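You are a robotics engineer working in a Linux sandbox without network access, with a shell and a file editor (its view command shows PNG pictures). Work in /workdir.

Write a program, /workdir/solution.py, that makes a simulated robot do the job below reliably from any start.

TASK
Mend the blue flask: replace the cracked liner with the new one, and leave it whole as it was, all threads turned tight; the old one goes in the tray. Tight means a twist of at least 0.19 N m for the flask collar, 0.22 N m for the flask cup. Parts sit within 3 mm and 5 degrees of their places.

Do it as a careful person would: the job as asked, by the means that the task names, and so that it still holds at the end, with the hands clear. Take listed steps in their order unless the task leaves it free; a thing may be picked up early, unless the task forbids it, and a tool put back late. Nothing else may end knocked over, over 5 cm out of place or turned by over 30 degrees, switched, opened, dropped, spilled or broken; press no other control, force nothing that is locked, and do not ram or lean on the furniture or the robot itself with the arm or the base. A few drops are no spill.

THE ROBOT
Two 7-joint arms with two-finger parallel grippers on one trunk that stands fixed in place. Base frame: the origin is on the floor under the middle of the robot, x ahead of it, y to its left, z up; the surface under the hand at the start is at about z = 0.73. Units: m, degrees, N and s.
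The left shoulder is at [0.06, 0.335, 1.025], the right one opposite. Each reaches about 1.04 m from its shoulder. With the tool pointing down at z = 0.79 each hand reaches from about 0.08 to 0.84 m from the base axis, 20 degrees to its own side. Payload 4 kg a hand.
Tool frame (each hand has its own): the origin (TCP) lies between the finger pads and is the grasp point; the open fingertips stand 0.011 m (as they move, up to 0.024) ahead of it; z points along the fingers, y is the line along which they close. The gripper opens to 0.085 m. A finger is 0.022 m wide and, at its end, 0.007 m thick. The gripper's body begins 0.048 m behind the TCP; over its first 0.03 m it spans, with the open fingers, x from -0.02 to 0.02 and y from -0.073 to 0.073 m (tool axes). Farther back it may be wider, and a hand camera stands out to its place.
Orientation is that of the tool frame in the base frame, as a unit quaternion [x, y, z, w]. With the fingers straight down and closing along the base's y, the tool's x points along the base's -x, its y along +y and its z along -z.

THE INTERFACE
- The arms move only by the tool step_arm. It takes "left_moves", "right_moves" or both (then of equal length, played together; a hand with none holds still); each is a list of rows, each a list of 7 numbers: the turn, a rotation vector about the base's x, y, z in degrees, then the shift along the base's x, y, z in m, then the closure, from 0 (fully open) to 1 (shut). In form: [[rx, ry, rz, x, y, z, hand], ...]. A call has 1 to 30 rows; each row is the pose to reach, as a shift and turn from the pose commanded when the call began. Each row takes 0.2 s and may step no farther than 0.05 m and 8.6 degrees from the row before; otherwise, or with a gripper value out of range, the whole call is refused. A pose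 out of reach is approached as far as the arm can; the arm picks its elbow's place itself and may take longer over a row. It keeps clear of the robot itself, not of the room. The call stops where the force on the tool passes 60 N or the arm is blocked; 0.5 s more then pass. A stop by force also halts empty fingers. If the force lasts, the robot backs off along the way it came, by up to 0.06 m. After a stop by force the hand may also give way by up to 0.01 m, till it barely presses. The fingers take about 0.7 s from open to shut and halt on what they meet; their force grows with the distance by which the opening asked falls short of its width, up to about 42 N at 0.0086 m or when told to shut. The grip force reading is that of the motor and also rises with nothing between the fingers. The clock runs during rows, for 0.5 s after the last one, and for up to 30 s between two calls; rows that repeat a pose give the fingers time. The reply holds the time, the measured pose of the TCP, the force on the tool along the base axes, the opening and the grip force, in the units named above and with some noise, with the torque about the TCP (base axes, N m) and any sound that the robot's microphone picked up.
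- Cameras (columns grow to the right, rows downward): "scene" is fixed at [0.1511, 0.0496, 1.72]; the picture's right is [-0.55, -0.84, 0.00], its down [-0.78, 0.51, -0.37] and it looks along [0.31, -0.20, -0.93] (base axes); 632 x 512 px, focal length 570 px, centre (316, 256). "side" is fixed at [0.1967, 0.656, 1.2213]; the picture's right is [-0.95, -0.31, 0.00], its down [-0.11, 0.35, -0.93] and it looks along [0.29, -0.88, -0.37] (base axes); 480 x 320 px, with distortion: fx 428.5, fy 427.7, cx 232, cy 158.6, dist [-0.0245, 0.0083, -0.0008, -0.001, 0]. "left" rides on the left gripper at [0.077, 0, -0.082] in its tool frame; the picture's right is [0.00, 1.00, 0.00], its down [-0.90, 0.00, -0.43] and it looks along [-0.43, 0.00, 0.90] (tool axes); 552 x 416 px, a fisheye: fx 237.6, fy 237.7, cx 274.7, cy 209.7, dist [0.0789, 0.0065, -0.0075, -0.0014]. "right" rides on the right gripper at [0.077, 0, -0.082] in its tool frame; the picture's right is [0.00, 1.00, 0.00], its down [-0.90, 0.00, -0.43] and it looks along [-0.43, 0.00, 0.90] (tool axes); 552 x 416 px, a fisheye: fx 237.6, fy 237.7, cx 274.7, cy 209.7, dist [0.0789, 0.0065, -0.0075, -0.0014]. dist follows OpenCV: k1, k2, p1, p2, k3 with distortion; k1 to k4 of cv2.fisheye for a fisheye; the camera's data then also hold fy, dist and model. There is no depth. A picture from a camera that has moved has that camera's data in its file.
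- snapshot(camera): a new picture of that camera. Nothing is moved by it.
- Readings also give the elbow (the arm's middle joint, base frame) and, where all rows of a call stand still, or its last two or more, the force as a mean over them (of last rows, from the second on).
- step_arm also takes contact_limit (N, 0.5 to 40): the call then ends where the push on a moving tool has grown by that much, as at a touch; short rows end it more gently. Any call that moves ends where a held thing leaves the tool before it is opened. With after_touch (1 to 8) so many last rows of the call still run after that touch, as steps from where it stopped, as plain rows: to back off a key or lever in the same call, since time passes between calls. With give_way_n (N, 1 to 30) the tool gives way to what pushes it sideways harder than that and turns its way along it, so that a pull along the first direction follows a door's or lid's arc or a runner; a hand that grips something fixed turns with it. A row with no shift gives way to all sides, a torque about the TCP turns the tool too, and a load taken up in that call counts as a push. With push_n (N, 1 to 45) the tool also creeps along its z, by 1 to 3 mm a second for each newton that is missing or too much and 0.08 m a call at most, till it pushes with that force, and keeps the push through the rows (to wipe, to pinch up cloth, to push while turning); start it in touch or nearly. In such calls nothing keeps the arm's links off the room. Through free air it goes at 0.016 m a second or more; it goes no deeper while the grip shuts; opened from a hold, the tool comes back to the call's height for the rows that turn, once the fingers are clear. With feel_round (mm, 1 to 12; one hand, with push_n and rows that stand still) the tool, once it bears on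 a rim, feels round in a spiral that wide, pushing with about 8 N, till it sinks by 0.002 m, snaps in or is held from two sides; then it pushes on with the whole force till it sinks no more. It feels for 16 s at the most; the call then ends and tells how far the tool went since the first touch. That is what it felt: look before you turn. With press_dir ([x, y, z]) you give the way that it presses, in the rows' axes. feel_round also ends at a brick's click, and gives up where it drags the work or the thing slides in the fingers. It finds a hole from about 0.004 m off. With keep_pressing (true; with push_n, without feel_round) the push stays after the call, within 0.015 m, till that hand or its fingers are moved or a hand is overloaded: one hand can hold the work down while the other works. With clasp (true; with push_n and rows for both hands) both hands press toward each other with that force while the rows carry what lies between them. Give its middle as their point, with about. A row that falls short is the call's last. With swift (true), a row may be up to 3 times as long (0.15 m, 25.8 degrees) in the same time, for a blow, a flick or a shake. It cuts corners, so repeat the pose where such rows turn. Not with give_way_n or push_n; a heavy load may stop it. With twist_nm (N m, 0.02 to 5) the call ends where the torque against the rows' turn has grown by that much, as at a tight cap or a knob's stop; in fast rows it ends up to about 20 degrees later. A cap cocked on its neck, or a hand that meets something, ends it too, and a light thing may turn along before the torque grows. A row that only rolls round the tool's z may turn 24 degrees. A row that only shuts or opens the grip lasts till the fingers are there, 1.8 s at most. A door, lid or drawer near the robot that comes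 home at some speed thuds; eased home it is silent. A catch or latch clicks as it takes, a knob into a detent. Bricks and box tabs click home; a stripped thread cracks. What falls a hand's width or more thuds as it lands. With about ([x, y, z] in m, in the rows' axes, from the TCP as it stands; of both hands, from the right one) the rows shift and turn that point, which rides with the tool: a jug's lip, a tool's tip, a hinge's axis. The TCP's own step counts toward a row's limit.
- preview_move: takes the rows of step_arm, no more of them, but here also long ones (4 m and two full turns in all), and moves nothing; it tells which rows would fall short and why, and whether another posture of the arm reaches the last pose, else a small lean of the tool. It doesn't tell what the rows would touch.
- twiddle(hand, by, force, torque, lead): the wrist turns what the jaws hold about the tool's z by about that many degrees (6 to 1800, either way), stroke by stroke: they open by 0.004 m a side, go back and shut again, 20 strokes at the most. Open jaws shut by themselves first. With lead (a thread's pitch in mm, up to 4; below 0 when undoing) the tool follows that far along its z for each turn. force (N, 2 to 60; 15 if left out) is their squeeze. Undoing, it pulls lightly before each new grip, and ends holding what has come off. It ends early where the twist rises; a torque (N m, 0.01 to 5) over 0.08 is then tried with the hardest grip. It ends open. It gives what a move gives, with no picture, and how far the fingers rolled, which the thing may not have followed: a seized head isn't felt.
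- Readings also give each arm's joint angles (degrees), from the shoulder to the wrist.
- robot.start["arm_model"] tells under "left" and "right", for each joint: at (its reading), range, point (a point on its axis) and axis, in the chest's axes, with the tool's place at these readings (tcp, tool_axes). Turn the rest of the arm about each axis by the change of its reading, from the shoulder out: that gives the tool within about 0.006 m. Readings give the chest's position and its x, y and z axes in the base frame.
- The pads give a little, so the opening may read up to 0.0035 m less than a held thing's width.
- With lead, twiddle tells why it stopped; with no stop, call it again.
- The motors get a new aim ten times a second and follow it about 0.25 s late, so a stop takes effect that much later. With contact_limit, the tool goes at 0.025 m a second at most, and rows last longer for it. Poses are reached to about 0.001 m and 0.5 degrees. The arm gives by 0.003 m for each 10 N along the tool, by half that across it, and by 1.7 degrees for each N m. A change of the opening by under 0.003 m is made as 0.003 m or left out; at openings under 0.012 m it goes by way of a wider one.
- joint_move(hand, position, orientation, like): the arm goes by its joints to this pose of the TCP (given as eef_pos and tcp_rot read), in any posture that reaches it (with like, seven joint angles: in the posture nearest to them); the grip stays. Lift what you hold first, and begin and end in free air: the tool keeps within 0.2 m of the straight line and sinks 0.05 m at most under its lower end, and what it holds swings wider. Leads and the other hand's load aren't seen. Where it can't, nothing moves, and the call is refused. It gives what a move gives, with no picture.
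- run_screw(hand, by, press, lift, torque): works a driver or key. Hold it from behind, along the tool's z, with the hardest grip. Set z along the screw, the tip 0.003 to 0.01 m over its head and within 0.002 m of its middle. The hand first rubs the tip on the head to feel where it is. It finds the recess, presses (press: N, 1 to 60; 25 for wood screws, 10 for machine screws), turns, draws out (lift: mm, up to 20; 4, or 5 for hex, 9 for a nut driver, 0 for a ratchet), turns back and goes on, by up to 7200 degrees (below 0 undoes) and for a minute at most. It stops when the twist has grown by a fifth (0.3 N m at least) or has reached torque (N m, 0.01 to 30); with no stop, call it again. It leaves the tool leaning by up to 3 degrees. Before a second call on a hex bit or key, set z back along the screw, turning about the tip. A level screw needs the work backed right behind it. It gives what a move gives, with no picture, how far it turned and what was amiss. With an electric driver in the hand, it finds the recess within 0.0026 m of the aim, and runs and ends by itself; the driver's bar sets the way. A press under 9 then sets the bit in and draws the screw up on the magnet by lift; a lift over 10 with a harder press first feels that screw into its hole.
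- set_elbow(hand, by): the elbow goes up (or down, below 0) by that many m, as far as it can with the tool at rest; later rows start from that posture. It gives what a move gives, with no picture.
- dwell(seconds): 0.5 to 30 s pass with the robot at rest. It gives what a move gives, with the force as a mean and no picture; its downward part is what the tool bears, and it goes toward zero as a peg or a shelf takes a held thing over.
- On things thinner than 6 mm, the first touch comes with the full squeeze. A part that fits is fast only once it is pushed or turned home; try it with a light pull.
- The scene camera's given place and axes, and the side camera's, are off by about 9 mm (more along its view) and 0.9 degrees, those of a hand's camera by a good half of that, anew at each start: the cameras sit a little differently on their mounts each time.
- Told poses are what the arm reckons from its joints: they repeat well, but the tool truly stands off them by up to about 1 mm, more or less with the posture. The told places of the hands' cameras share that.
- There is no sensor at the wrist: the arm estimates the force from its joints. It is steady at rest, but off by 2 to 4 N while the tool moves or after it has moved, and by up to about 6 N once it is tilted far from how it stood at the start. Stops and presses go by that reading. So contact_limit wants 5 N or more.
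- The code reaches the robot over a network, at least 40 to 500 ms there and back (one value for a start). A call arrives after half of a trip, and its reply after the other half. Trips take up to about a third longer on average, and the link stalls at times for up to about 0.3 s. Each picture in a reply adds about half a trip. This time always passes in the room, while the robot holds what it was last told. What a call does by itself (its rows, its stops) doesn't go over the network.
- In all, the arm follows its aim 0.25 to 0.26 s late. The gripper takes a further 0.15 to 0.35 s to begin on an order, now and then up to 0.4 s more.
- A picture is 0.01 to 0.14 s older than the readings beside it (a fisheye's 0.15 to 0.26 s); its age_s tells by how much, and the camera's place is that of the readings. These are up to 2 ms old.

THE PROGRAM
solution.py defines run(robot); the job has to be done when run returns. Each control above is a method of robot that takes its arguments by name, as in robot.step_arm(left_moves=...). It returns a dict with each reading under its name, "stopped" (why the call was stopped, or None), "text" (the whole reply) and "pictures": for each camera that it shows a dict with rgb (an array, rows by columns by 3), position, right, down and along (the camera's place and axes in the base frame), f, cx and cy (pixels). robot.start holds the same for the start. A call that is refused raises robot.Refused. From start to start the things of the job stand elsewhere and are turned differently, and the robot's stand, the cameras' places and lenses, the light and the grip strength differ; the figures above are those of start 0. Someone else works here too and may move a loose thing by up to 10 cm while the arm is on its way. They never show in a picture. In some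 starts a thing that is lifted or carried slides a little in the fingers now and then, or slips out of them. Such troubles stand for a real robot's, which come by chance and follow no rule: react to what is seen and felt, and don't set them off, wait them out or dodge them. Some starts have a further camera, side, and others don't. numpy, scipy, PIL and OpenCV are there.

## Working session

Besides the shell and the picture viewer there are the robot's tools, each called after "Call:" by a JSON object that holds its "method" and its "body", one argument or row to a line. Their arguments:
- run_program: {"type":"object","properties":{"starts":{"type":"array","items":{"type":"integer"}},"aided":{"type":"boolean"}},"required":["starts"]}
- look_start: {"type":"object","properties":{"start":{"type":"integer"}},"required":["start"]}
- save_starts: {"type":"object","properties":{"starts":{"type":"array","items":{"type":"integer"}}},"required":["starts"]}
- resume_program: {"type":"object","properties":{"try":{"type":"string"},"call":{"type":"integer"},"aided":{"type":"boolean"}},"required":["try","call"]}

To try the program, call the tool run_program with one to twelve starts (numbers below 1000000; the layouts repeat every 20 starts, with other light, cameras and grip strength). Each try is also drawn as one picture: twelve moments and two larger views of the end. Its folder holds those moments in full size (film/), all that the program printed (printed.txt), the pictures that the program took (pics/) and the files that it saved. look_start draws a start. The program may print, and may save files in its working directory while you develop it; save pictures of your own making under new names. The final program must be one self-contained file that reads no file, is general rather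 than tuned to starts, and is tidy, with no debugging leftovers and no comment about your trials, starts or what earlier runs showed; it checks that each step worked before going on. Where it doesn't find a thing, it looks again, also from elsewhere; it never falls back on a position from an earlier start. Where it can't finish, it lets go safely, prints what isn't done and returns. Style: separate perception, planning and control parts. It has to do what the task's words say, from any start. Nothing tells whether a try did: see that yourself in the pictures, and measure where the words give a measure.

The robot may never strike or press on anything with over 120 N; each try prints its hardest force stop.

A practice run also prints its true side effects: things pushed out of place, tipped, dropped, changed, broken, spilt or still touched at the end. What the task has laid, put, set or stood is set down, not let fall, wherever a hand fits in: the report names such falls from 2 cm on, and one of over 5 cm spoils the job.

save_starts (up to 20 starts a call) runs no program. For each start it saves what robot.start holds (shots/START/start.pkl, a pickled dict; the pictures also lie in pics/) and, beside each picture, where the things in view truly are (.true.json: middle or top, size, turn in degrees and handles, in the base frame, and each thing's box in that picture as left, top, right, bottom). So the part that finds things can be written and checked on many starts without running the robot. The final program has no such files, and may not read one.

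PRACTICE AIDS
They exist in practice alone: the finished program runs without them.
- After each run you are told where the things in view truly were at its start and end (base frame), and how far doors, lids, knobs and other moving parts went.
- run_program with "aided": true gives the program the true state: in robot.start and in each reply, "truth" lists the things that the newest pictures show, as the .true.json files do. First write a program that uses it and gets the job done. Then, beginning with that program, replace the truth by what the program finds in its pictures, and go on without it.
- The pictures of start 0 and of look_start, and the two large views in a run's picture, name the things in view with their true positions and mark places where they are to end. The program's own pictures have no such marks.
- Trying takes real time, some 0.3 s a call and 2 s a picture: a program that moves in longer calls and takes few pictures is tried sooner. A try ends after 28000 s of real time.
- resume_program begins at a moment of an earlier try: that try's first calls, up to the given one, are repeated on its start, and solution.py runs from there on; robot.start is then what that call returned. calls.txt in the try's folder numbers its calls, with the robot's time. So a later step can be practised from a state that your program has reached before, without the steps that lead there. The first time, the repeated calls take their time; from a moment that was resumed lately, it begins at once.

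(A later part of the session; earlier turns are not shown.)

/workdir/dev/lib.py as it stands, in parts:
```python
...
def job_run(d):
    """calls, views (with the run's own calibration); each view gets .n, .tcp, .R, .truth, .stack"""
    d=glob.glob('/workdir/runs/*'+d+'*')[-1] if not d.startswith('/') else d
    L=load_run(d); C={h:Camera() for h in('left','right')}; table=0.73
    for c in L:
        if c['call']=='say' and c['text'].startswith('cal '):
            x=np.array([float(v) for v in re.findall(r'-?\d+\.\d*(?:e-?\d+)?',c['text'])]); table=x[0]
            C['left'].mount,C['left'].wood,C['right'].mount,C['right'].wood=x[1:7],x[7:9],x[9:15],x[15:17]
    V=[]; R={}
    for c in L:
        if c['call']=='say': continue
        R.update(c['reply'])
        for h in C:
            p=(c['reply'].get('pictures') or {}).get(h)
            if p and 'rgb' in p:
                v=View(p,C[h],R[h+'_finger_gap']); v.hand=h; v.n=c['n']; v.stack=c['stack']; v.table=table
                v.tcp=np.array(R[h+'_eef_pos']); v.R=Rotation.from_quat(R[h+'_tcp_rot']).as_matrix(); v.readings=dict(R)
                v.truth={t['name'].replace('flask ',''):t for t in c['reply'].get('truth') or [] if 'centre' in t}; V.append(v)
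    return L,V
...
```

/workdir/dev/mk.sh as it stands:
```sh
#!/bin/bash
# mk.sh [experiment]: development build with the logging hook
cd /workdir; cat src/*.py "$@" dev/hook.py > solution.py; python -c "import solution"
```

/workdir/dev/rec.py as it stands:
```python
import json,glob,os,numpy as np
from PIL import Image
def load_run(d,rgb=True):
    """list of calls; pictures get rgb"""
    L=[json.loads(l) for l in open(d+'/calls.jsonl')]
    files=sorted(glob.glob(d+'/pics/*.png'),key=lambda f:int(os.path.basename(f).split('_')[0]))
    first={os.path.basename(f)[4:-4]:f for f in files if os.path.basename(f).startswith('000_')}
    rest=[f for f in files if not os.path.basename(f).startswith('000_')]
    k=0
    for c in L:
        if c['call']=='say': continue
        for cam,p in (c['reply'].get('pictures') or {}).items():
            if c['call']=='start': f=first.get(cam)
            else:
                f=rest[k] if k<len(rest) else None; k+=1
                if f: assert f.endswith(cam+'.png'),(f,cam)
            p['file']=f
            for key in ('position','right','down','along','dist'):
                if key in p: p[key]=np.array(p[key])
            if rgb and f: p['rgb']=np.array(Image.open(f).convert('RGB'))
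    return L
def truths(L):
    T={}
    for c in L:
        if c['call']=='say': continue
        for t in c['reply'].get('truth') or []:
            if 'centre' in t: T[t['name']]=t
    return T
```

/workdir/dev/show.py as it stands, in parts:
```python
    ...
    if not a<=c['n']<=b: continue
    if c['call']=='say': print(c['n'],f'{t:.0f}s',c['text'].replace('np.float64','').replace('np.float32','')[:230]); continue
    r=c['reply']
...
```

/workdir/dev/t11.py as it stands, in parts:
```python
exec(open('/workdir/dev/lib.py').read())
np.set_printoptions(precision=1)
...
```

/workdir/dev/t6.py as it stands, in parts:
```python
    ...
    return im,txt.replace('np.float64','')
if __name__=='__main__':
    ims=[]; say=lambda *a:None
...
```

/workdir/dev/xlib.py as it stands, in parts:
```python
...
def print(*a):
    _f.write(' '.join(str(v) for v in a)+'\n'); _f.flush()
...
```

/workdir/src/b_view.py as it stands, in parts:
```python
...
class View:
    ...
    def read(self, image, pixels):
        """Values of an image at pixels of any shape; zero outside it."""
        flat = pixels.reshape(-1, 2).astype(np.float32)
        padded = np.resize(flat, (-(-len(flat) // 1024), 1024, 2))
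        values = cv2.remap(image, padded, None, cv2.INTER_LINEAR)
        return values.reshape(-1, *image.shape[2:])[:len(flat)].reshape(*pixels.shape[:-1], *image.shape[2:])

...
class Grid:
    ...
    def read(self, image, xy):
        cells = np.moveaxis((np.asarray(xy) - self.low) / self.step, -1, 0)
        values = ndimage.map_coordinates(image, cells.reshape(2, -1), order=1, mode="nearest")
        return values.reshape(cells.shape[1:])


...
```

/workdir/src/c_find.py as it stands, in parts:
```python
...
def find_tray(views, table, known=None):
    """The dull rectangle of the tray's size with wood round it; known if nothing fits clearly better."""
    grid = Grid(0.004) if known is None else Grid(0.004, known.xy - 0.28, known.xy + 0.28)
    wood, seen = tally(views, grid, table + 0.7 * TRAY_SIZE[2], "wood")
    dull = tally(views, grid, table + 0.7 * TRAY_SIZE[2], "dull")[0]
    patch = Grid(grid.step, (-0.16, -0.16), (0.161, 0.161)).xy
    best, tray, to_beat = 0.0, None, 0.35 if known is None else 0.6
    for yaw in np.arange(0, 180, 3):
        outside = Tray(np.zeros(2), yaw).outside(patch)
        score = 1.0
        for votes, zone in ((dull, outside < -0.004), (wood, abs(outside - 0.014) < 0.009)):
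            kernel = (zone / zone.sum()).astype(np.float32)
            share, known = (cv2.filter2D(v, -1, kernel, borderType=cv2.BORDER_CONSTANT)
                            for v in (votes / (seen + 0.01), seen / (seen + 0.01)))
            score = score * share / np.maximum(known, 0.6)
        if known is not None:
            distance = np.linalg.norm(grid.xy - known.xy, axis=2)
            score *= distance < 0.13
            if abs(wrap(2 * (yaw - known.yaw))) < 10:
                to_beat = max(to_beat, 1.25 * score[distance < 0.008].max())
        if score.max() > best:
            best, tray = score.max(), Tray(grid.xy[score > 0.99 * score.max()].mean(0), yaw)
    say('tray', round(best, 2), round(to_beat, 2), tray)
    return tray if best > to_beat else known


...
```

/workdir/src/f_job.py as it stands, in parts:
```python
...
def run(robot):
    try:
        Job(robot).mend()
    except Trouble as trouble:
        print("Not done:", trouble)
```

Call:
{"method": "run_program", "body": {
  "starts": [122,123,124,126,127,128,130,131,132,133,134,135],
  "aided": true
}}

```text
start 122: the program crashed; ended at 33 s after 18 calls; force stops 0; side effects: none; picture: runs/016_start122/film.png
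truly, at the start (base frame, m): flask casing middle [0.514, 0.096, 0.805], turned -117.0 degrees; new liner middle [0.464, 0.196, 0.817], turned -163.0 degrees; flask cup middle [0.514, 0.096, 0.896], turned -117.0 degrees; tray top [0.415, -0.19, 0.734], turned -90.0 degrees; lemon box middle [0.465, 0.405, 0.739], turned -4.0 degrees; tray middle [0.415, -0.19, 0.745], turned -90.0 degrees; leaflet middle [0.75, 0.125, 0.863], turned -96.0 degrees
truly, at the end (base frame, m): flask casing middle [0.514, 0.096, 0.805], turned -117.0 degrees; new liner middle [0.464, 0.196, 0.817], turned -163.0 degrees; flask cup middle [0.514, 0.096, 0.896], turned -117.0 degrees; tray top [0.415, -0.19, 0.734], turned -90.0 degrees; tray middle [0.415, -0.19, 0.745], turned -90.0 degrees; lemon box middle [0.465, 0.405, 0.739], turned -4.0 degrees; lime box middle [0.485, 0.485, 0.739], turned 3.0 degrees; teal mailer right inner wall middle [0.345, 0.508, 0.731], turned to -0.0 degrees (shut 90.0, open 0.0); teal mailer right wall top middle [0.345, 0.535, 0.731], turned to -0.0 degrees (shut 90.0, open 0.0)
truly, parts that move: teal mailer right inner wall turns from 90 (shut) to 0 (open) degrees: -0 at the start, -0 to -0 on the way, -0 at the end; teal mailer right wall top turns from 90 (shut) to 0 (open) degrees: -0 at the start, -0 to -0 on the way, -0 at the end
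Traceback (most recent call last):
  File "solution.py", line 1452, in run
    _run(spy)
    ~~~~^^^^^
  File "solution.py", line 1414, in run
    Job(robot).mend()
    ~~~~~~~~~~~~~~~^^
  File "solution.py", line 1402, in mend
    self.survey()
    ~~~~~~~~~~~^^
  File "solution.py", line 1096, in survey
    tray = find_tray(views, table)
  File "solution.py", line 541, in find_tray
    distance = np.linalg.norm(grid.xy - known.xy, axis=2)
                                        ^^^^^^^^
AttributeError: 'numpy.ndarray' object has no attribute 'xy'

start 123: the program crashed; ended at 32 s after 18 calls; force stops 0; side effects: none; picture: runs/016_start123/film.png
truly, at the start (base frame, m): flask casing middle [0.468, -0.076, 0.805], turned -37.0 degrees; new liner middle [0.589, -0.082, 0.817], turned -54.0 degrees; flask cup middle [0.468, -0.076, 0.896], turned -37.0 degrees; tray top [0.465, -0.29, 0.734], turned -90.0 degrees; leaflet middle [0.755, 0.014, 0.863], turned -88.0 degrees; tray middle [0.465, -0.29, 0.745], turned -90.0 degrees; lemon box middle [0.515, 0.305, 0.739], turned -4.0 degrees
truly, at the end (base frame, m): flask casing middle [0.468, -0.076, 0.805], turned -37.0 degrees; new liner middle [0.589, -0.082, 0.817], turned -54.0 degrees; flask cup middle [0.468, -0.076, 0.896], turned -37.0 degrees; tray top [0.465, -0.29, 0.734], turned -90.0 degrees; tray middle [0.465, -0.29, 0.745], turned -90.0 degrees; lemon box middle [0.515, 0.305, 0.739], turned -4.0 degrees; teal mailer right inner wall middle [0.395, 0.408, 0.731], turned to -0.0 degrees (shut 90.0, open 0.0); teal mailer right wall top middle [0.395, 0.435, 0.731], turned to -0.0 degrees (shut 90.0, open 0.0); lime box middle [0.535, 0.385, 0.739], turned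 3.0 degrees; teal mailer right outer wall middle [0.395, 0.462, 0.731], turned to -0.0 degrees (shut 90.0, open 0.0); teal mailer right back ear middle [0.467, 0.469, 0.731], turned to 0.0 degrees (shut 90.0, open 0.0); teal mailer right front ear middle [0.323, 0.469, 0.731], turned to -0.0 degrees (shut 90.0, open 0.0); teal mailer right lid wing middle [0.543, 0.477, 0.731], turned to 0.0 degrees (shut 90.0, open 0.0)
truly, parts that move: teal mailer right inner wall turns from 90 (shut) to 0 (open) degrees: -0 at the start, -0 to -0 on the way, -0 at the end; teal mailer right wall top turns from 90 (shut) to 0 (open) degrees: -0 at the start, -0 to -0 on the way, -0 at the end; teal mailer right outer wall turns from 90 (shut) to 0 (open) degrees: -0 at the start, -0 to -0 on the way, -0 at the end; teal mailer right back ear turns from 90 (shut) to 0 (open) degrees: 0 at the start, 0 to 0 on the way, 0 at the end; teal mailer right front ear turns from 90 (shut) to 0 (open) degrees: -0 at the start, -0 to -0 on the way, -0 at the end; teal mailer right lid wing turns from 90 (shut) to 0 (open) degrees: 0 at the start, 0 to 0 on the way, 0 at the end
Traceback (most recent call last):
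  File "solution.py", line 1452, in run
    _run(spy)
    ~~~~^^^^^
  File "solution.py", line 1414, in run
    Job(robot).mend()
    ~~~~~~~~~~~~~~~^^
  File "solution.py", line 1402, in mend
    self.survey()
    ~~~~~~~~~~~^^
  File "solution.py", line 1096, in survey
    tray = find_tray(views, table)
  File "solution.py", line 541, in find_tray
    distance = np.linalg.norm(grid.xy - known.xy, axis=2)
                                        ^^^^^^^^
AttributeError: 'numpy.ndarray' object has no attribute 'xy'

start 124: the program crashed; ended at 26 s after 18 calls; force stops 0; side effects: none; picture: runs/016_start124/film.png
truly, at the start (base frame, m): flask casing middle [0.604, 0.167, 0.805], turned -80.0 degrees; new liner middle [0.696, 0.273, 0.817], turned -92.0 degrees; flask cup middle [0.604, 0.167, 0.896], turned -80.0 degrees; tray top [0.477, -0.038, 0.734], turned -168.0 degrees; tray middle [0.477, -0.038, 0.745], turned -168.0 degrees
truly, at the end (base frame, m): flask casing middle [0.604, 0.167, 0.805], turned -80.0 degrees; new liner middle [0.696, 0.273, 0.817], turned -92.0 degrees; flask cup middle [0.604, 0.167, 0.896], turned -80.0 degrees; tray top [0.477, -0.038, 0.734], turned -168.0 degrees; lemon box middle [0.565, 0.405, 0.739], turned -4.0 degrees; teal mailer right inner wall middle [0.445, 0.508, 0.731], turned to -0.0 degrees (shut 90.0, open 0.0); tray middle [0.477, -0.038, 0.745], turned -168.0 degrees; teal mailer right wall top middle [0.445, 0.535, 0.731], turned to -0.0 degrees (shut 90.0, open 0.0); lime box middle [0.585, 0.485, 0.739], turned 3.0 degrees
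truly, parts that move: teal mailer right inner wall turns from 90 (shut) to 0 (open) degrees: -0 at the start, -0 to -0 on the way, -0 at the end; teal mailer right wall top turns from 90 (shut) to 0 (open) degrees: -0 at the start, -0 to -0 on the way, -0 at the end
Traceback (most recent call last):
  File "solution.py", line 1452, in run
    _run(spy)
    ~~~~^^^^^
  File "solution.py", line 1414, in run
    Job(robot).mend()
    ~~~~~~~~~~~~~~~^^
  File "solution.py", line 1402, in mend
    self.survey()
    ~~~~~~~~~~~^^
  File "solution.py", line 1096, in survey
    tray = find_tray(views, table)
  File "solution.py", line 541, in find_tray
    distance = np.linalg.norm(grid.xy - known.xy, axis=2)
                                        ^^^^^^^^
AttributeError: 'numpy.ndarray' object has no attribute 'xy'

start 126: the program crashed; ended at 26 s after 18 calls; force stops 0; side effects: none; picture: runs/016_start126/film.png
truly, at the start (base frame, m): flask casing middle [0.438, 0.033, 0.805], turned -127.0 degrees; new liner middle [0.569, 0.217, 0.817], turned -35.0 degrees; flask cup middle [0.438, 0.033, 0.896], turned -127.0 degrees; tray top [0.565, -0.24, 0.734], turned -90.0 degrees; lemon box middle [0.615, 0.355, 0.739], turned -4.0 degrees; teal mailer right inner wall middle [0.495, 0.458, 0.731], turned to -0.0 degrees (shut 90.0, open 0.0); teal mailer right wall top middle [0.495, 0.485, 0.731], turned to -0.0 degrees (shut 90.0, open 0.0); lime box middle [0.635, 0.435, 0.739], turned 3.0 degrees; teal mailer right outer wall middle [0.495, 0.512, 0.731], turned to -0.0 degrees (shut 90.0, open 0.0); teal mailer right front ear middle [0.423, 0.519, 0.731], turned to -0.0 degrees (shut 90.0, open 0.0); teal mailer right back ear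 middle [0.567, 0.519, 0.731], turned to 0.0 degrees (shut 90.0, open 0.0)
truly, at the end (base frame, m): flask casing middle [0.438, 0.033, 0.805], turned -127.0 degrees; new liner middle [0.569, 0.217, 0.817], turned -35.0 degrees; flask cup middle [0.438, 0.033, 0.896], turned -127.0 degrees; tray top [0.565, -0.24, 0.734], turned -90.0 degrees; tray middle [0.565, -0.24, 0.745], turned -90.0 degrees; teal mailer right inner wall middle [0.495, 0.458, 0.731], turned to -0.0 degrees (shut 90.0, open 0.0); teal mailer right wall top middle [0.495, 0.485, 0.731], turned to -0.0 degrees (shut 90.0, open 0.0); lemon box middle [0.615, 0.355, 0.739], turned -4.0 degrees; teal mailer right front ear middle [0.423, 0.519, 0.731], turned to -0.0 degrees (shut 90.0, open 0.0); teal mailer right outer wall middle [0.495, 0.512, 0.731], turned to -0.0 degrees (shut 90.0, open 0.0)
truly, parts that move: teal mailer right inner wall turns from 90 (shut) to 0 (open) degrees: -0 at the start, -0 to -0 on the way, -0 at the end; teal mailer right wall top turns from 90 (shut) to 0 (open) degrees: -0 at the start, -0 to -0 on the way, -0 at the end; teal mailer right outer wall turns from 90 (shut) to 0 (open) degrees: -0 at the start, -0 to -0 on the way, -0 at the end; teal mailer right front ear turns from 90 (shut) to 0 (open) degrees: -0 at the start, -0 to -0 on the way, -0 at the end; teal mailer right back ear turns from 90 (shut) to 0 (open) degrees: 0 at the start, 0 to 0 on the way, 0 at the end; teal mailer right lid wing turns from 90 (shut) to 0 (open) degrees: 0 at the start, 0 to 0 on the way, 0 at the end
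Traceback (most recent call last):
  File "solution.py", line 1452, in run
    _run(spy)
    ~~~~^^^^^
  File "solution.py", line 1414, in run
    Job(robot).mend()
    ~~~~~~~~~~~~~~~^^
  File "solution.py", line 1402, in mend
    self.survey()
    ~~~~~~~~~~~^^
  File "solution.py", line 1096, in survey
    tray = find_tray(views, table)
  File "solution.py", line 541, in find_tray
    distance = np.linalg.norm(grid.xy - known.xy, axis=2)
                                        ^^^^^^^^
AttributeError: 'numpy.ndarray' object has no attribute 'xy'

start 127: the program crashed; ended at 25 s after 18 calls; force stops 0; side effects: none; picture: runs/016_start127/film.png
truly, at the start (base frame, m): flask casing middle [0.494, 0.02, 0.805], turned -11.0 degrees; new liner middle [0.4, 0.175, 0.817], turned -158.0 degrees; flask cup middle [0.494, 0.02, 0.896], turned -11.0 degrees; tray top [0.415, -0.19, 0.734], turned -90.0 degrees; tray middle [0.415, -0.19, 0.745], turned -90.0 degrees; lemon box middle [0.465, 0.405, 0.739], turned -4.0 degrees
truly, at the end (base frame, m): flask casing middle [0.494, 0.02, 0.805], turned -11.0 degrees; new liner middle [0.4, 0.175, 0.817], turned -158.0 degrees; flask cup middle [0.494, 0.02, 0.896], turned -11.0 degrees; tray top [0.415, -0.19, 0.734], turned -90.0 degrees; tray middle [0.415, -0.19, 0.745], turned -90.0 degrees; lemon box middle [0.465, 0.405, 0.739], turned -4.0 degrees; lime box middle [0.485, 0.485, 0.739], turned 3.0 degrees; teal mailer right inner wall middle [0.345, 0.508, 0.731], turned to -0.0 degrees (shut 90.0, open 0.0); teal mailer right wall top middle [0.345, 0.535, 0.731], turned to -0.0 degrees (shut 90.0, open 0.0)
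truly, parts that move: teal mailer right inner wall turns from 90 (shut) to 0 (open) degrees: -0 at the start, -0 to -0 on the way, -0 at the end; teal mailer right wall top turns from 90 (shut) to 0 (open) degrees: -0 at the start, -0 to -0 on the way, -0 at the end
Traceback (most recent call last):
  File "solution.py", line 1452, in run
    _run(spy)
    ~~~~^^^^^
  File "solution.py", line 1414, in run
    Job(robot).mend()
    ~~~~~~~~~~~~~~~^^
  File "solution.py", line 1402, in mend
    self.survey()
    ~~~~~~~~~~~^^
  File "solution.py", line 1096, in survey
    tray = find_tray(views, table)
  File "solution.py", line 541, in find_tray
    distance = np.linalg.norm(grid.xy - known.xy, axis=2)
                                        ^^^^^^^^
AttributeError: 'numpy.ndarray' object has no attribute 'xy'

start 128: the program crashed; ended at 28 s after 18 calls; force stops 0; side effects: none; picture: runs/016_start128/film.png
truly, at the start (base frame, m): flask casing middle [0.36, 0.012, 0.805], turned -123.0 degrees; new liner middle [0.416, 0.187, 0.817], turned 169.0 degrees; flask cup middle [0.36, 0.012, 0.896], turned -123.0 degrees; tray top [0.415, -0.19, 0.734], turned -90.0 degrees; tray middle [0.415, -0.19, 0.745], turned -90.0 degrees
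truly, at the end (base frame, m): flask casing middle [0.36, 0.012, 0.805], turned -123.0 degrees; new liner middle [0.416, 0.187, 0.817], turned 169.0 degrees; flask cup middle [0.36, 0.012, 0.896], turned -123.0 degrees; tray top [0.415, -0.19, 0.734], turned -90.0 degrees; tray middle [0.415, -0.19, 0.745], turned -90.0 degrees; lemon box middle [0.465, 0.405, 0.739], turned -4.0 degrees; lime box middle [0.485, 0.485, 0.739], turned 3.0 degrees; teal mailer right inner wall middle [0.345, 0.508, 0.731], turned to -0.0 degrees (shut 90.0, open 0.0); teal mailer right wall top middle [0.345, 0.535, 0.731], turned to -0.0 degrees (shut 90.0, open 0.0)
truly, parts that move: teal mailer right inner wall turns from 90 (shut) to 0 (open) degrees: -0 at the start, -0 to -0 on the way, -0 at the end; teal mailer right wall top turns from 90 (shut) to 0 (open) degrees: -0 at the start, -0 to -0 on the way, -0 at the end
Traceback (most recent call last):
  File "solution.py", line 1452, in run
    _run(spy)
    ~~~~^^^^^
  File "solution.py", line 1414, in run
    Job(robot).mend()
    ~~~~~~~~~~~~~~~^^
  File "solution.py", line 1402, in mend
    self.survey()
    ~~~~~~~~~~~^^
  File "solution.py", line 1096, in survey
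    tray = find_tray(views, table)
  File "solution.py", line 541, in find_tray
    distance = np.linalg.norm(grid.xy - known.xy, axis=2)
                                        ^^^^^^^^
AttributeError: 'numpy.ndarray' object has no attribute 'xy'

start 130: the program crashed; ended at 27 s after 18 calls; force stops 0; side effects: none; picture: runs/016_start130/film.png
truly, at the start (base frame, m): flask casing middle [0.385, 0.064, 0.805], turned -71.0 degrees; new liner middle [0.482, 0.164, 0.817], turned -47.0 degrees; flask cup middle [0.385, 0.064, 0.896], turned -71.0 degrees; tray top [0.468, -0.137, 0.734], turned -27.0 degrees; lemon box middle [0.465, 0.305, 0.739], turned -4.0 degrees; lime box middle [0.485, 0.385, 0.739], turned 3.0 degrees; teal mailer right inner wall middle [0.345, 0.408, 0.731], turned to -0.0 degrees (shut 90.0, open 0.0); teal mailer right wall top middle [0.345, 0.435, 0.731], turned to -0.0 degrees (shut 90.0, open 0.0)
truly, at the end (base frame, m): flask casing middle [0.385, 0.064, 0.805], turned -71.0 degrees; new liner middle [0.482, 0.164, 0.817], turned -47.0 degrees; flask cup middle [0.385, 0.064, 0.896], turned -71.0 degrees; tray top [0.468, -0.137, 0.734], turned -27.0 degrees; lemon box middle [0.465, 0.305, 0.739], turned -4.0 degrees; lime box middle [0.485, 0.385, 0.739], turned 3.0 degrees; teal mailer right inner wall middle [0.345, 0.408, 0.731], turned to -0.0 degrees (shut 90.0, open 0.0); tray middle [0.468, -0.137, 0.745], turned -27.0 degrees; teal mailer right wall top middle [0.345, 0.435, 0.731], turned to -0.0 degrees (shut 90.0, open 0.0); teal mailer right back ear middle [0.417, 0.469, 0.731], turned to 0.0 degrees (shut 90.0, open 0.0); teal mailer right outer wall middle [0.345,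 0.462, 0.731], turned to -0.0 degrees (shut 90.0, open 0.0); teal mailer right lid wing middle [0.493, 0.477, 0.731], turned to 0.0 degrees (shut 90.0, open 0.0); teal mailer right front ear middle [0.273, 0.469, 0.731], turned to -0.0 degrees (shut 90.0, open 0.0)
truly, parts that move: teal mailer right inner wall turns from 90 (shut) to 0 (open) degrees: -0 at the start, -0 to -0 on the way, -0 at the end; teal mailer right wall top turns from 90 (shut) to 0 (open) degrees: -0 at the start, -0 to -0 on the way, -0 at the end; teal mailer right back ear turns from 90 (shut) to 0 (open) degrees: 0 at the start, 0 to 0 on the way, 0 at the end; teal mailer right outer wall turns from 90 (shut) to 0 (open) degrees: -0 at the start, -0 to -0 on the way, -0 at the end; teal mailer right lid wing turns from 90 (shut) to 0 (open) degrees: 0 at the start, 0 to 0 on the way, 0 at the end; teal mailer right front ear turns from 90 (shut) to 0 (open) degrees: -0 at the start, -0 to -0 on the way, -0 at the end
Traceback (most recent call last):
  File "solution.py", line 1452, in run
    _run(spy)
    ~~~~^^^^^
  File "solution.py", line 1414, in run
    Job(robot).mend()
    ~~~~~~~~~~~~~~~^^
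  File "solution.py", line 1402, in mend
    self.survey()
    ~~~~~~~~~~~^^
  File "solution.py", line 1096, in survey
    tray = find_tray(views, table)
  File "solution.py", line 541, in find_tray
    distance = np.linalg.norm(grid.xy - known.xy, axis=2)
                                        ^^^^^^^^
AttributeError: 'numpy.ndarray' object has no attribute 'xy'

start 131: the program crashed; ended at 30 s after 18 calls; force stops 0; side effects: none; picture: runs/016_start131/film.png
truly, at the start (base frame, m): flask casing middle [0.618, 0.045, 0.805], turned -73.0 degrees; new liner middle [0.496, 0.075, 0.817], turned 47.0 degrees; flask cup middle [0.618, 0.045, 0.896], turned -73.0 degrees; tray top [0.515, -0.19, 0.734], turned -90.0 degrees; tray middle [0.515, -0.19, 0.745], turned -90.0 degrees
truly, at the end (base frame, m): flask casing middle [0.618, 0.045, 0.805], turned -73.0 degrees; new liner middle [0.496, 0.075, 0.817], turned 47.0 degrees; flask cup middle [0.618, 0.045, 0.896], turned -73.0 degrees; tray top [0.515, -0.19, 0.734], turned -90.0 degrees; tray middle [0.515, -0.19, 0.745], turned -90.0 degrees; lemon box middle [0.565, 0.405, 0.739], turned -4.0 degrees; teal mailer right inner wall middle [0.445, 0.508, 0.731], turned to -0.0 degrees (shut 90.0, open 0.0); teal mailer right wall top middle [0.445, 0.535, 0.731], turned to -0.0 degrees (shut 90.0, open 0.0); lime box middle [0.585, 0.485, 0.739], turned 3.0 degrees
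truly, parts that move: teal mailer right inner wall turns from 90 (shut) to 0 (open) degrees: -0 at the start, -0 to -0 on the way, -0 at the end; teal mailer right wall top turns from 90 (shut) to 0 (open) degrees: -0 at the start, -0 to -0 on the way, -0 at the end
Traceback (most recent call last):
  File "solution.py", line 1452, in run
    _run(spy)
    ~~~~^^^^^
  File "solution.py", line 1414, in run
    Job(robot).mend()
    ~~~~~~~~~~~~~~~^^
  File "solution.py", line 1402, in mend
    self.survey()
    ~~~~~~~~~~~^^
  File "solution.py", line 1096, in survey
    tray = find_tray(views, table)
  File "solution.py", line 541, in find_tray
    distance = np.linalg.norm(grid.xy - known.xy, axis=2)
                                        ^^^^^^^^
AttributeError: 'numpy.ndarray' object has no attribute 'xy'

start 132: the program crashed; ended at 27 s after 18 calls; force stops 0; side effects: none; picture: runs/016_start132/film.png
truly, at the start (base frame, m): flask casing middle [0.381, 0.167, 0.805], turned -21.0 degrees; new liner middle [0.357, -0.024, 0.817], turned -121.0 degrees; flask cup middle [0.381, 0.167, 0.896], turned -21.0 degrees; tray top [0.415, -0.19, 0.734], turned -90.0 degrees; tray middle [0.415, -0.19, 0.745], turned -90.0 degrees; lemon box middle [0.465, 0.405, 0.739], turned -4.0 degrees; lime box middle [0.485, 0.485, 0.739], turned 3.0 degrees
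truly, at the end (base frame, m): flask casing middle [0.381, 0.167, 0.805], turned -21.0 degrees; new liner middle [0.357, -0.024, 0.817], turned -121.0 degrees; flask cup middle [0.381, 0.167, 0.896], turned -21.0 degrees; tray top [0.415, -0.19, 0.734], turned -90.0 degrees; tray middle [0.415, -0.19, 0.745], turned -90.0 degrees; lemon box middle [0.465, 0.405, 0.739], turned -4.0 degrees; lime box middle [0.485, 0.485, 0.739], turned 3.0 degrees; teal mailer right inner wall middle [0.345, 0.508, 0.731], turned to -0.0 degrees (shut 90.0, open 0.0); teal mailer right wall top middle [0.345, 0.535, 0.731], turned to -0.0 degrees (shut 90.0, open 0.0)
truly, parts that move: teal mailer right inner wall turns from 90 (shut) to 0 (open) degrees: -0 at the start, -0 to -0 on the way, -0 at the end; teal mailer right wall top turns from 90 (shut) to 0 (open) degrees: -0 at the start, -0 to -0 on the way, -0 at the end
Traceback (most recent call last):
  File "solution.py", line 1452, in run
    _run(spy)
    ~~~~^^^^^
  File "solution.py", line 1414, in run
    Job(robot).mend()
    ~~~~~~~~~~~~~~~^^
  File "solution.py", line 1402, in mend
    self.survey()
    ~~~~~~~~~~~^^
  File "solution.py", line 1096, in survey
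    tray = find_tray(views, table)
  File "solution.py", line 541, in find_tray
    distance = np.linalg.norm(grid.xy - known.xy, axis=2)
                                        ^^^^^^^^
AttributeError: 'numpy.ndarray' object has no attribute 'xy'

start 133: the program crashed; ended at 23 s after 18 calls; force stops 0; side effects: none; picture: runs/016_start133/film.png
truly, at the start (base frame, m): flask casing middle [0.536, 0.073, 0.805], turned -88.0 degrees; new liner middle [0.437, 0.057, 0.817], turned 158.0 degrees; flask cup middle [0.536, 0.073, 0.896], turned -88.0 degrees; tray top [0.477, -0.08, 0.734], turned 92.0 degrees; lemon box middle [0.515, 0.255, 0.739], turned -4.0 degrees; tray middle [0.477, -0.08, 0.745], turned 92.0 degrees; teal mailer right inner wall middle [0.395, 0.358, 0.731], turned to -0.0 degrees (shut 90.0, open 0.0); lime box middle [0.535, 0.335, 0.739], turned 3.0 degrees; teal mailer right wall top middle [0.395, 0.385, 0.731], turned to -0.0 degrees (shut 90.0, open 0.0); teal mailer right outer wall middle [0.395, 0.412, 0.731], turned to -0.0 degrees (shut 90.0, open 0.0); teal mailer right back ear middle [0.467, 0.419, 0.731], turned to 0.0 degrees (shut 90.0, open 0.0); teal mailer right front ear middle [0.323, 0.419, 0.731], turned to -0.0 degrees (shut 90.0, open 0.0); leaflet middle [0.774, -0.144, 0.863], turned -90.0 degrees; teal mailer right lid wing middle [0.543, 0.427, 0.731], turned to 0.0 degrees (shut 90.0, open 0.0)
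truly, at the end (base frame, m): flask casing middle [0.536, 0.073, 0.805], turned -88.0 degrees; new liner middle [0.437, 0.057, 0.817], turned 158.0 degrees; flask cup middle [0.536, 0.073, 0.896], turned -88.0 degrees; tray top [0.477, -0.08, 0.734], turned 92.0 degrees; teal mailer right inner wall middle [0.395, 0.358, 0.731], turned to -0.0 degrees (shut 90.0, open 0.0); teal mailer right wall top middle [0.395, 0.385, 0.731], turned to -0.0 degrees (shut 90.0, open 0.0); lemon box middle [0.515, 0.255, 0.739], turned -4.0 degrees; teal mailer right outer wall middle [0.395, 0.412, 0.731], turned to -0.0 degrees (shut 90.0, open 0.0); lime box middle [0.535, 0.335, 0.739], turned 3.0 degrees; teal mailer right back ear middle [0.467, 0.419, 0.731], turned to 0.0 degrees (shut 90.0, open 0.0); teal mailer right front ear middle [0.323, 0.419, 0.731], turned to -0.0 degrees (shut 90.0, open 0.0); tray middle [0.477, -0.08, 0.745], turned 92.0 degrees; teal mailer right lid wing middle [0.543, 0.427, 0.731], turned to 0.0 degrees (shut 90.0, open 0.0); teal mailer middle [0.395, 0.52, 0.731], turned -90.0 degrees; teal mailer back wall middle [0.469, 0.52, 0.731], turned to -0.0 degrees (shut 90.0, open 0.0); teal mailer front wall middle [0.321, 0.52, 0.731], turned to 0.0 degrees (shut 90.0, open 0.0)
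truly, parts that move: teal mailer right inner wall turns from 90 (shut) to 0 (open) degrees: -0 at the start, -0 to -0 on the way, -0 at the end; teal mailer right wall top turns from 90 (shut) to 0 (open) degrees: -0 at the start, -0 to -0 on the way, -0 at the end; teal mailer right outer wall turns from 90 (shut) to 0 (open) degrees: -0 at the start, -0 to -0 on the way, -0 at the end; teal mailer right back ear turns from 90 (shut) to 0 (open) degrees: 0 at the start, 0 to 0 on the way, 0 at the end; teal mailer right front ear turns from 90 (shut) to 0 (open) degrees: -0 at the start, -0 to -0 on the way, -0 at the end; teal mailer right lid wing turns from 90 (shut) to 0 (open) degrees: 0 at the start, 0 to 0 on the way, 0 at the end; teal mailer lid turns from 90 (shut) to 0 (open) degrees: -0 at the start, -0 to -0 on the way, -0 at the end; teal mailer back wall turns from 90 (shut) to 0 (open) degrees: -0 at the start, -0 to -0 on the way, -0 at the end
Traceback (most recent call last):
  File "solution.py", line 1452, in run
    _run(spy)
    ~~~~^^^^^
  File "solution.py", line 1414, in run
    Job(robot).mend()
    ~~~~~~~~~~~~~~~^^
  File "solution.py", line 1402, in mend
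    self.survey()
    ~~~~~~~~~~~^^
  File "solution.py", line 1096, in survey
    tray = find_tray(views, table)
  File "solution.py", line 541, in find_tray
    distance = np.linalg.norm(grid.xy - known.xy, axis=2)
                                        ^^^^^^^^
AttributeError: 'numpy.ndarray' object has no attribute 'xy'

start 134: the program crashed; ended at 37 s after 18 calls; force stops 0; side effects: none; picture: runs/016_start134/film.png
truly, at the start (base frame, m): flask casing middle [0.51, 0.164, 0.805], turned -94.0 degrees; new liner middle [0.527, 0.247, 0.817], turned 124.0 degrees; flask cup middle [0.51, 0.164, 0.896], turned -94.0 degrees; tray top [0.328, 0.045, 0.734], turned 18.0 degrees; tray middle [0.328, 0.045, 0.745], turned 18.0 degrees; lemon box middle [0.465, 0.405, 0.739], turned -4.0 degrees; lime box middle [0.485, 0.485, 0.739], turned 3.0 degrees; teal mailer right inner wall middle [0.345, 0.508, 0.731], turned to -0.0 degrees (shut 90.0, open 0.0); teal mailer right back ear middle [0.417, 0.569, 0.731], turned to 0.0 degrees (shut 90.0, open 0.0); teal mailer right wall top middle [0.345, 0.535, 0.731], turned to -0.0 degrees (shut 90.0, open 0.0); teal mailer right lid wing middle [0.493, 0.577, 0.731], turned to 0.0 degrees (shut 90.0, open 0.0); teal mailer right outer wall middle [0.345, 0.562, 0.731], turned to -0.0 degrees (shut 90.0, open 0.0); teal mailer right front ear middle [0.272, 0.569, 0.731], turned to -0.0 degrees (shut 90.0, open 0.0); teal mailer back wall middle [0.419, 0.67, 0.731], turned to -0.0 degrees (shut 90.0, open 0.0); teal mailer lid middle [0.492, 0.67, 0.731], turned to -0.0 degrees (shut 90.0, open 0.0); leaflet middle [0.722, -0.097, 0.863], turned -91.0 degrees
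truly, at the end (base frame, m): flask casing middle [0.51, 0.164, 0.805], turned -94.0 degrees; new liner middle [0.527, 0.247, 0.817], turned 124.0 degrees; flask cup middle [0.51, 0.164, 0.896], turned -94.0 degrees; tray top [0.328, 0.045, 0.734], turned 18.0 degrees; lemon box middle [0.465, 0.405, 0.739], turned -4.0 degrees; lime box middle [0.485, 0.485, 0.739], turned 3.0 degrees; teal mailer right inner wall middle [0.345, 0.508, 0.731], turned to -0.0 degrees (shut 90.0, open 0.0); teal mailer right wall top middle [0.345, 0.535, 0.731], turned to -0.0 degrees (shut 90.0, open 0.0); tray middle [0.328, 0.045, 0.745], turned 18.0 degrees
truly, parts that move: teal mailer right inner wall turns from 90 (shut) to 0 (open) degrees: -0 at the start, -0 to -0 on the way, -0 at the end; teal mailer right back ear turns from 90 (shut) to 0 (open) degrees: 0 at the start, 0 to 0 on the way, 0 at the end; teal mailer right wall top turns from 90 (shut) to 0 (open) degrees: -0 at the start, -0 to -0 on the way, -0 at the end; teal mailer right lid wing turns from 90 (shut) to 0 (open) degrees: 0 at the start, 0 to 0 on the way, 0 at the end; teal mailer right outer wall turns from 90 (shut) to 0 (open) degrees: -0 at the start, -0 to -0 on the way, -0 at the end; teal mailer right front ear turns from 90 (shut) to 0 (open) degrees: -0 at the start, -0 to -0 on the way, -0 at the end; teal mailer back wall turns from 90 (shut) to 0 (open) degrees: -0 at the start, -0 to -0 on the way, -0 at the end; teal mailer lid turns from 90 (shut) to 0 (open) degrees: -0 at the start, -0 to -0 on the way, -0 at the end
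Traceback (most recent call last):
  File "solution.py", line 1452, in run
    _run(spy)
    ~~~~^^^^^
  File "solution.py", line 1414, in run
    Job(robot).mend()
    ~~~~~~~~~~~~~~~^^
  File "solution.py", line 1402, in mend
    self.survey()
    ~~~~~~~~~~~^^
  File "solution.py", line 1096, in survey
    tray = find_tray(views, table)
  File "solution.py", line 541, in find_tray
    distance = np.linalg.norm(grid.xy - known.xy, axis=2)
                                        ^^^^^^^^
AttributeError: 'numpy.ndarray' object has no attribute 'xy'

start 135: the program crashed; ended at 25 s after 18 calls; force stops 0; side effects: none; picture: runs/016_start135/film.png
truly, at the start (base frame, m): flask casing middle [0.373, -0.029, 0.805], turned -73.0 degrees; new liner middle [0.544, 0.205, 0.817], turned -100.0 degrees; flask cup middle [0.373, -0.029, 0.896], turned -73.0 degrees; tray top [0.415, -0.19, 0.734], turned -90.0 degrees; tray middle [0.415, -0.19, 0.745], turned -90.0 degrees; leaflet middle [0.705, -0.101, 0.863], turned -92.0 degrees; lemon box middle [0.465, 0.405, 0.739], turned -4.0 degrees
truly, at the end (base frame, m): flask casing middle [0.373, -0.029, 0.805], turned -73.0 degrees; new liner middle [0.544, 0.205, 0.817], turned -100.0 degrees; flask cup middle [0.373, -0.029, 0.896], turned -73.0 degrees; tray top [0.415, -0.19, 0.734], turned -90.0 degrees; tray middle [0.415, -0.19, 0.745], turned -90.0 degrees; lemon box middle [0.465, 0.405, 0.739], turned -4.0 degrees; lime box middle [0.485, 0.485, 0.739], turned 3.0 degrees; teal mailer right inner wall middle [0.345, 0.508, 0.731], turned to -0.0 degrees (shut 90.0, open 0.0); teal mailer right wall top middle [0.345, 0.535, 0.731], turned to -0.0 degrees (shut 90.0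, open 0.0); leaflet middle [0.705, -0.101, 0.863], turned -92.0 degrees
truly, parts that move: teal mailer right inner wall turns from 90 (shut) to 0 (open) degrees: -0 at the start, -0 to -0 on the way, -0 at the end; teal mailer right wall top turns from 90 (shut) to 0 (open) degrees: -0 at the start, -0 to -0 on the way, -0 at the end
Traceback (most recent call last):
  File "solution.py", line 1452, in run
    _run(spy)
    ~~~~^^^^^
  File "solution.py", line 1414, in run
    Job(robot).mend()
    ~~~~~~~~~~~~~~~^^
  File "solution.py", line 1402, in mend
    self.survey()
    ~~~~~~~~~~~^^
  File "solution.py", line 1096, in survey
    tray = find_tray(views, table)
  File "solution.py", line 541, in find_tray
    distance = np.linalg.norm(grid.xy - known.xy, axis=2)
                                        ^^^^^^^^
AttributeError: 'numpy.ndarray' object has no attribute 'xy'
```

```bash
cd /workdir; python - <<'EOF'
p='src/c_find.py'; s=open(p).read()
s=s.replace("share, known = (cv2","share, covered = (cv2").replace("np.maximum(known, 0.6)","np.maximum(covered, 0.6)")
open(p,'w').write(s)
EOF
cat > dev/replay.py <<'EOF'
# replay.py run [from]: feeds a recorded try's replies to the current sources till the calls differ
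exec(open('/workdir/dev/lib.py').read())
np.set_printoptions(precision=4)
class End(BaseException): pass
class Fake:
    class Refused(Exception): pass
    def __init__(s,L): s.L=[c for c in L if c['call']!='say']; s.start=s.L[0]['reply']; s.n=0
    def __getattr__(s,name):
        def call(**k):
            s.n+=1
            if s.n>=len(s.L) or s.L[s.n]['call']!=name or set(k)!=set(s.L[s.n]['args']):
                raise End(f'{s.n}: {name} {list(k)}')
            return s.L[s.n]['reply']
        return call
if __name__=='__main__':
    d=glob.glob('/workdir/runs/*'+sys.argv[1]+'*')[-1]; F=Fake(load_run(d)); first=int(sys.argv[2]) if len(sys.argv)>2 else 0
    say=lambda *a: F.n>=first and print(F.n,*[str(x).replace('np.float64','')[:200] for x in a])
    try: run(F)
    except End as e: print('diverged at',e)
EOF
python dev/replay.py 016_start124 | tail -4; python -m pyflakes --version 2>/dev/null; dev/mk.sh
```

```text
18 cal 0.7300724293590141 [-0.1816 -0.2545 -0.4581  0.0051 -0.0049  0.0032] [0.0835 0.4687] [ 0.0846  0.4934 -0.4602  0.0044 -0.0022 -0.0003] [0.0789 0.4665]
18 plan 0.012 11 1.6724779212290792
18 hold Hold(azimuth=-75, spot=array([0.42, 0.12]), lift=0.015) Arm(side=1) [ 0.36 -0.1 ]
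diverged at 19: step_arm ['left_moves']
```

Call:
{"method": "run_program", "body": {
  "starts": [122,124],
  "aided": true
}}

```text
start 122: the program ran to its end; ended at 244 s after 105 calls; force stops 1, the hardest at 88 N; side effects: vac casing is still touched; vac stopper is still touched; vac liner is still touched; picture: runs/017_start122/film.png
truly, at the start (base frame, m): flask casing middle [0.514, 0.096, 0.805], turned -117.0 degrees; new liner middle [0.464, 0.196, 0.817], turned -163.0 degrees; flask cup middle [0.514, 0.096, 0.896], turned -117.0 degrees; tray top [0.415, -0.19, 0.734], turned -90.0 degrees; lemon box middle [0.465, 0.405, 0.739], turned -4.0 degrees; tray middle [0.415, -0.19, 0.745], turned -90.0 degrees; leaflet middle [0.75, 0.125, 0.863], turned -96.0 degrees
truly, at the end (base frame, m): flask casing middle [0.479, 0.061, 0.805], turned -117.0 degrees; new liner middle [0.359, 0.146, 0.818], turned -175.0 degrees; flask stopper middle [0.351, 0.096, 0.855], turned 76.0 degrees; flask collar middle [0.479, 0.061, 0.887], turned -117.0 degrees; flask cup middle [0.38, -0.039, 0.77], turned 16.0 degrees; cracked liner middle [0.479, 0.061, 0.825], turned -116.0 degrees; tray top [0.415, -0.19, 0.734], turned -90.0 degrees; tray middle [0.415, -0.19, 0.745], turned -90.0 degrees; leaflet middle [0.75, 0.125, 0.863], turned -96.0 degrees; lemon box middle [0.465, 0.405, 0.739], turned -4.0 degrees; lime box middle [0.485, 0.485, 0.739], turned 3.0 degrees; teal mailer right inner wall middle [0.345, 0.508, 0.731], turned to -0.0 degrees (shut 90.0, open 0.0)
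truly, parts that move: teal mailer right inner wall turns from 90 (shut) to 0 (open) degrees: -0 at the start, -0 to -0 on the way, -0 at the end; teal mailer right wall top turns from 90 (shut) to 0 (open) degrees: -0 at the start, -0 to -0 on the way, -0 at the end; teal mailer right back ear turns from 90 (shut) to 0 (open) degrees: 0 at the start, 0 to 0 on the way, 0 at the end; teal mailer right lid wing turns from 90 (shut) to 0 (open) degrees: 0 at the start, 0 to 0 on the way, 0 at the end; teal mailer right outer wall turns from 90 (shut) to 0 (open) degrees: -0 at the start, -0 to -0 on the way, -0 at the end; teal mailer right front ear turns from 90 (shut) to 0 (open) degrees: -0 at the start, -0 to -0 on the way, -0 at the end
Not done: the right hand was stopped: stopped in row 7 (right hand): the force on the tool passed its limit at 88 N (the readings are from after the stop); the commanded pose is now the measured one

start 124: the program ran to its end; ended at 349 s after 166 calls; force stops 0; side effects: vac casing is still touched; picture: runs/017_start124/film.png
truly, at the start (base frame, m): flask casing middle [0.604, 0.167, 0.805], turned -80.0 degrees; new liner middle [0.696, 0.273, 0.817], turned -92.0 degrees; flask cup middle [0.604, 0.167, 0.896], turned -80.0 degrees; tray top [0.477, -0.038, 0.734], turned -168.0 degrees; tray middle [0.477, -0.038, 0.745], turned -168.0 degrees
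truly, at the end (base frame, m): flask casing middle [0.42, 0.119, 0.805], turned -81.0 degrees; new liner middle [0.36, -0.08, 0.817], turned -140.0 degrees; flask stopper middle [0.56, -0.2, 0.745], turned 19.0 degrees; flask collar middle [0.598, -0.021, 0.748], turned -87.0 degrees; flask cup middle [0.398, -0.22, 0.77], turned 52.0 degrees; cracked liner middle [0.476, -0.039, 0.821], turned -2.0 degrees; tray top [0.477, -0.038, 0.734], turned -168.0 degrees; tray middle [0.477, -0.038, 0.745], turned -168.0 degrees; lemon box middle [0.565, 0.405, 0.739], turned -4.0 degrees; teal mailer right inner wall middle [0.445, 0.508, 0.731], turned to -0.0 degrees (shut 90.0, open 0.0); lime box middle [0.585, 0.485, 0.739], turned 3.0 degrees; leaflet middle [0.826, -0.048, 0.863], turned -94.0 degrees
truly, parts that move: teal mailer right inner wall turns from 90 (shut) to 0 (open) degrees: -0 at the start, -0 to -0 on the way, -0 at the end; teal mailer right wall top turns from 90 (shut) to 0 (open) degrees: -0 at the start, -0 to -0 on the way, -0 at the end; teal mailer right lid wing turns from 90 (shut) to 0 (open) degrees: 0 at the start, 0 to 0 on the way, 0 at the end; teal mailer right back ear turns from 90 (shut) to 0 (open) degrees: 0 at the start, 0 to 0 on the way, 0 at the end; teal mailer right outer wall turns from 90 (shut) to 0 (open) degrees: -0 at the start, -0 to -0 on the way, -0 at the end; teal mailer tuck flap turns from 90 (shut) to 0 (open) degrees: -0 at the start, -0 to -0 on the way, -0 at the end; teal mailer lid turns from 90 (shut) to 0 (open) degrees: -0 at the start, -0 to -0 on the way, -0 at the end; teal mailer right front ear turns from 90 (shut) to 0 (open) degrees: -0 at the start, -0 to -0 on the way, -0 at the end
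Not done: the new liner cannot be gripped where it stands
```

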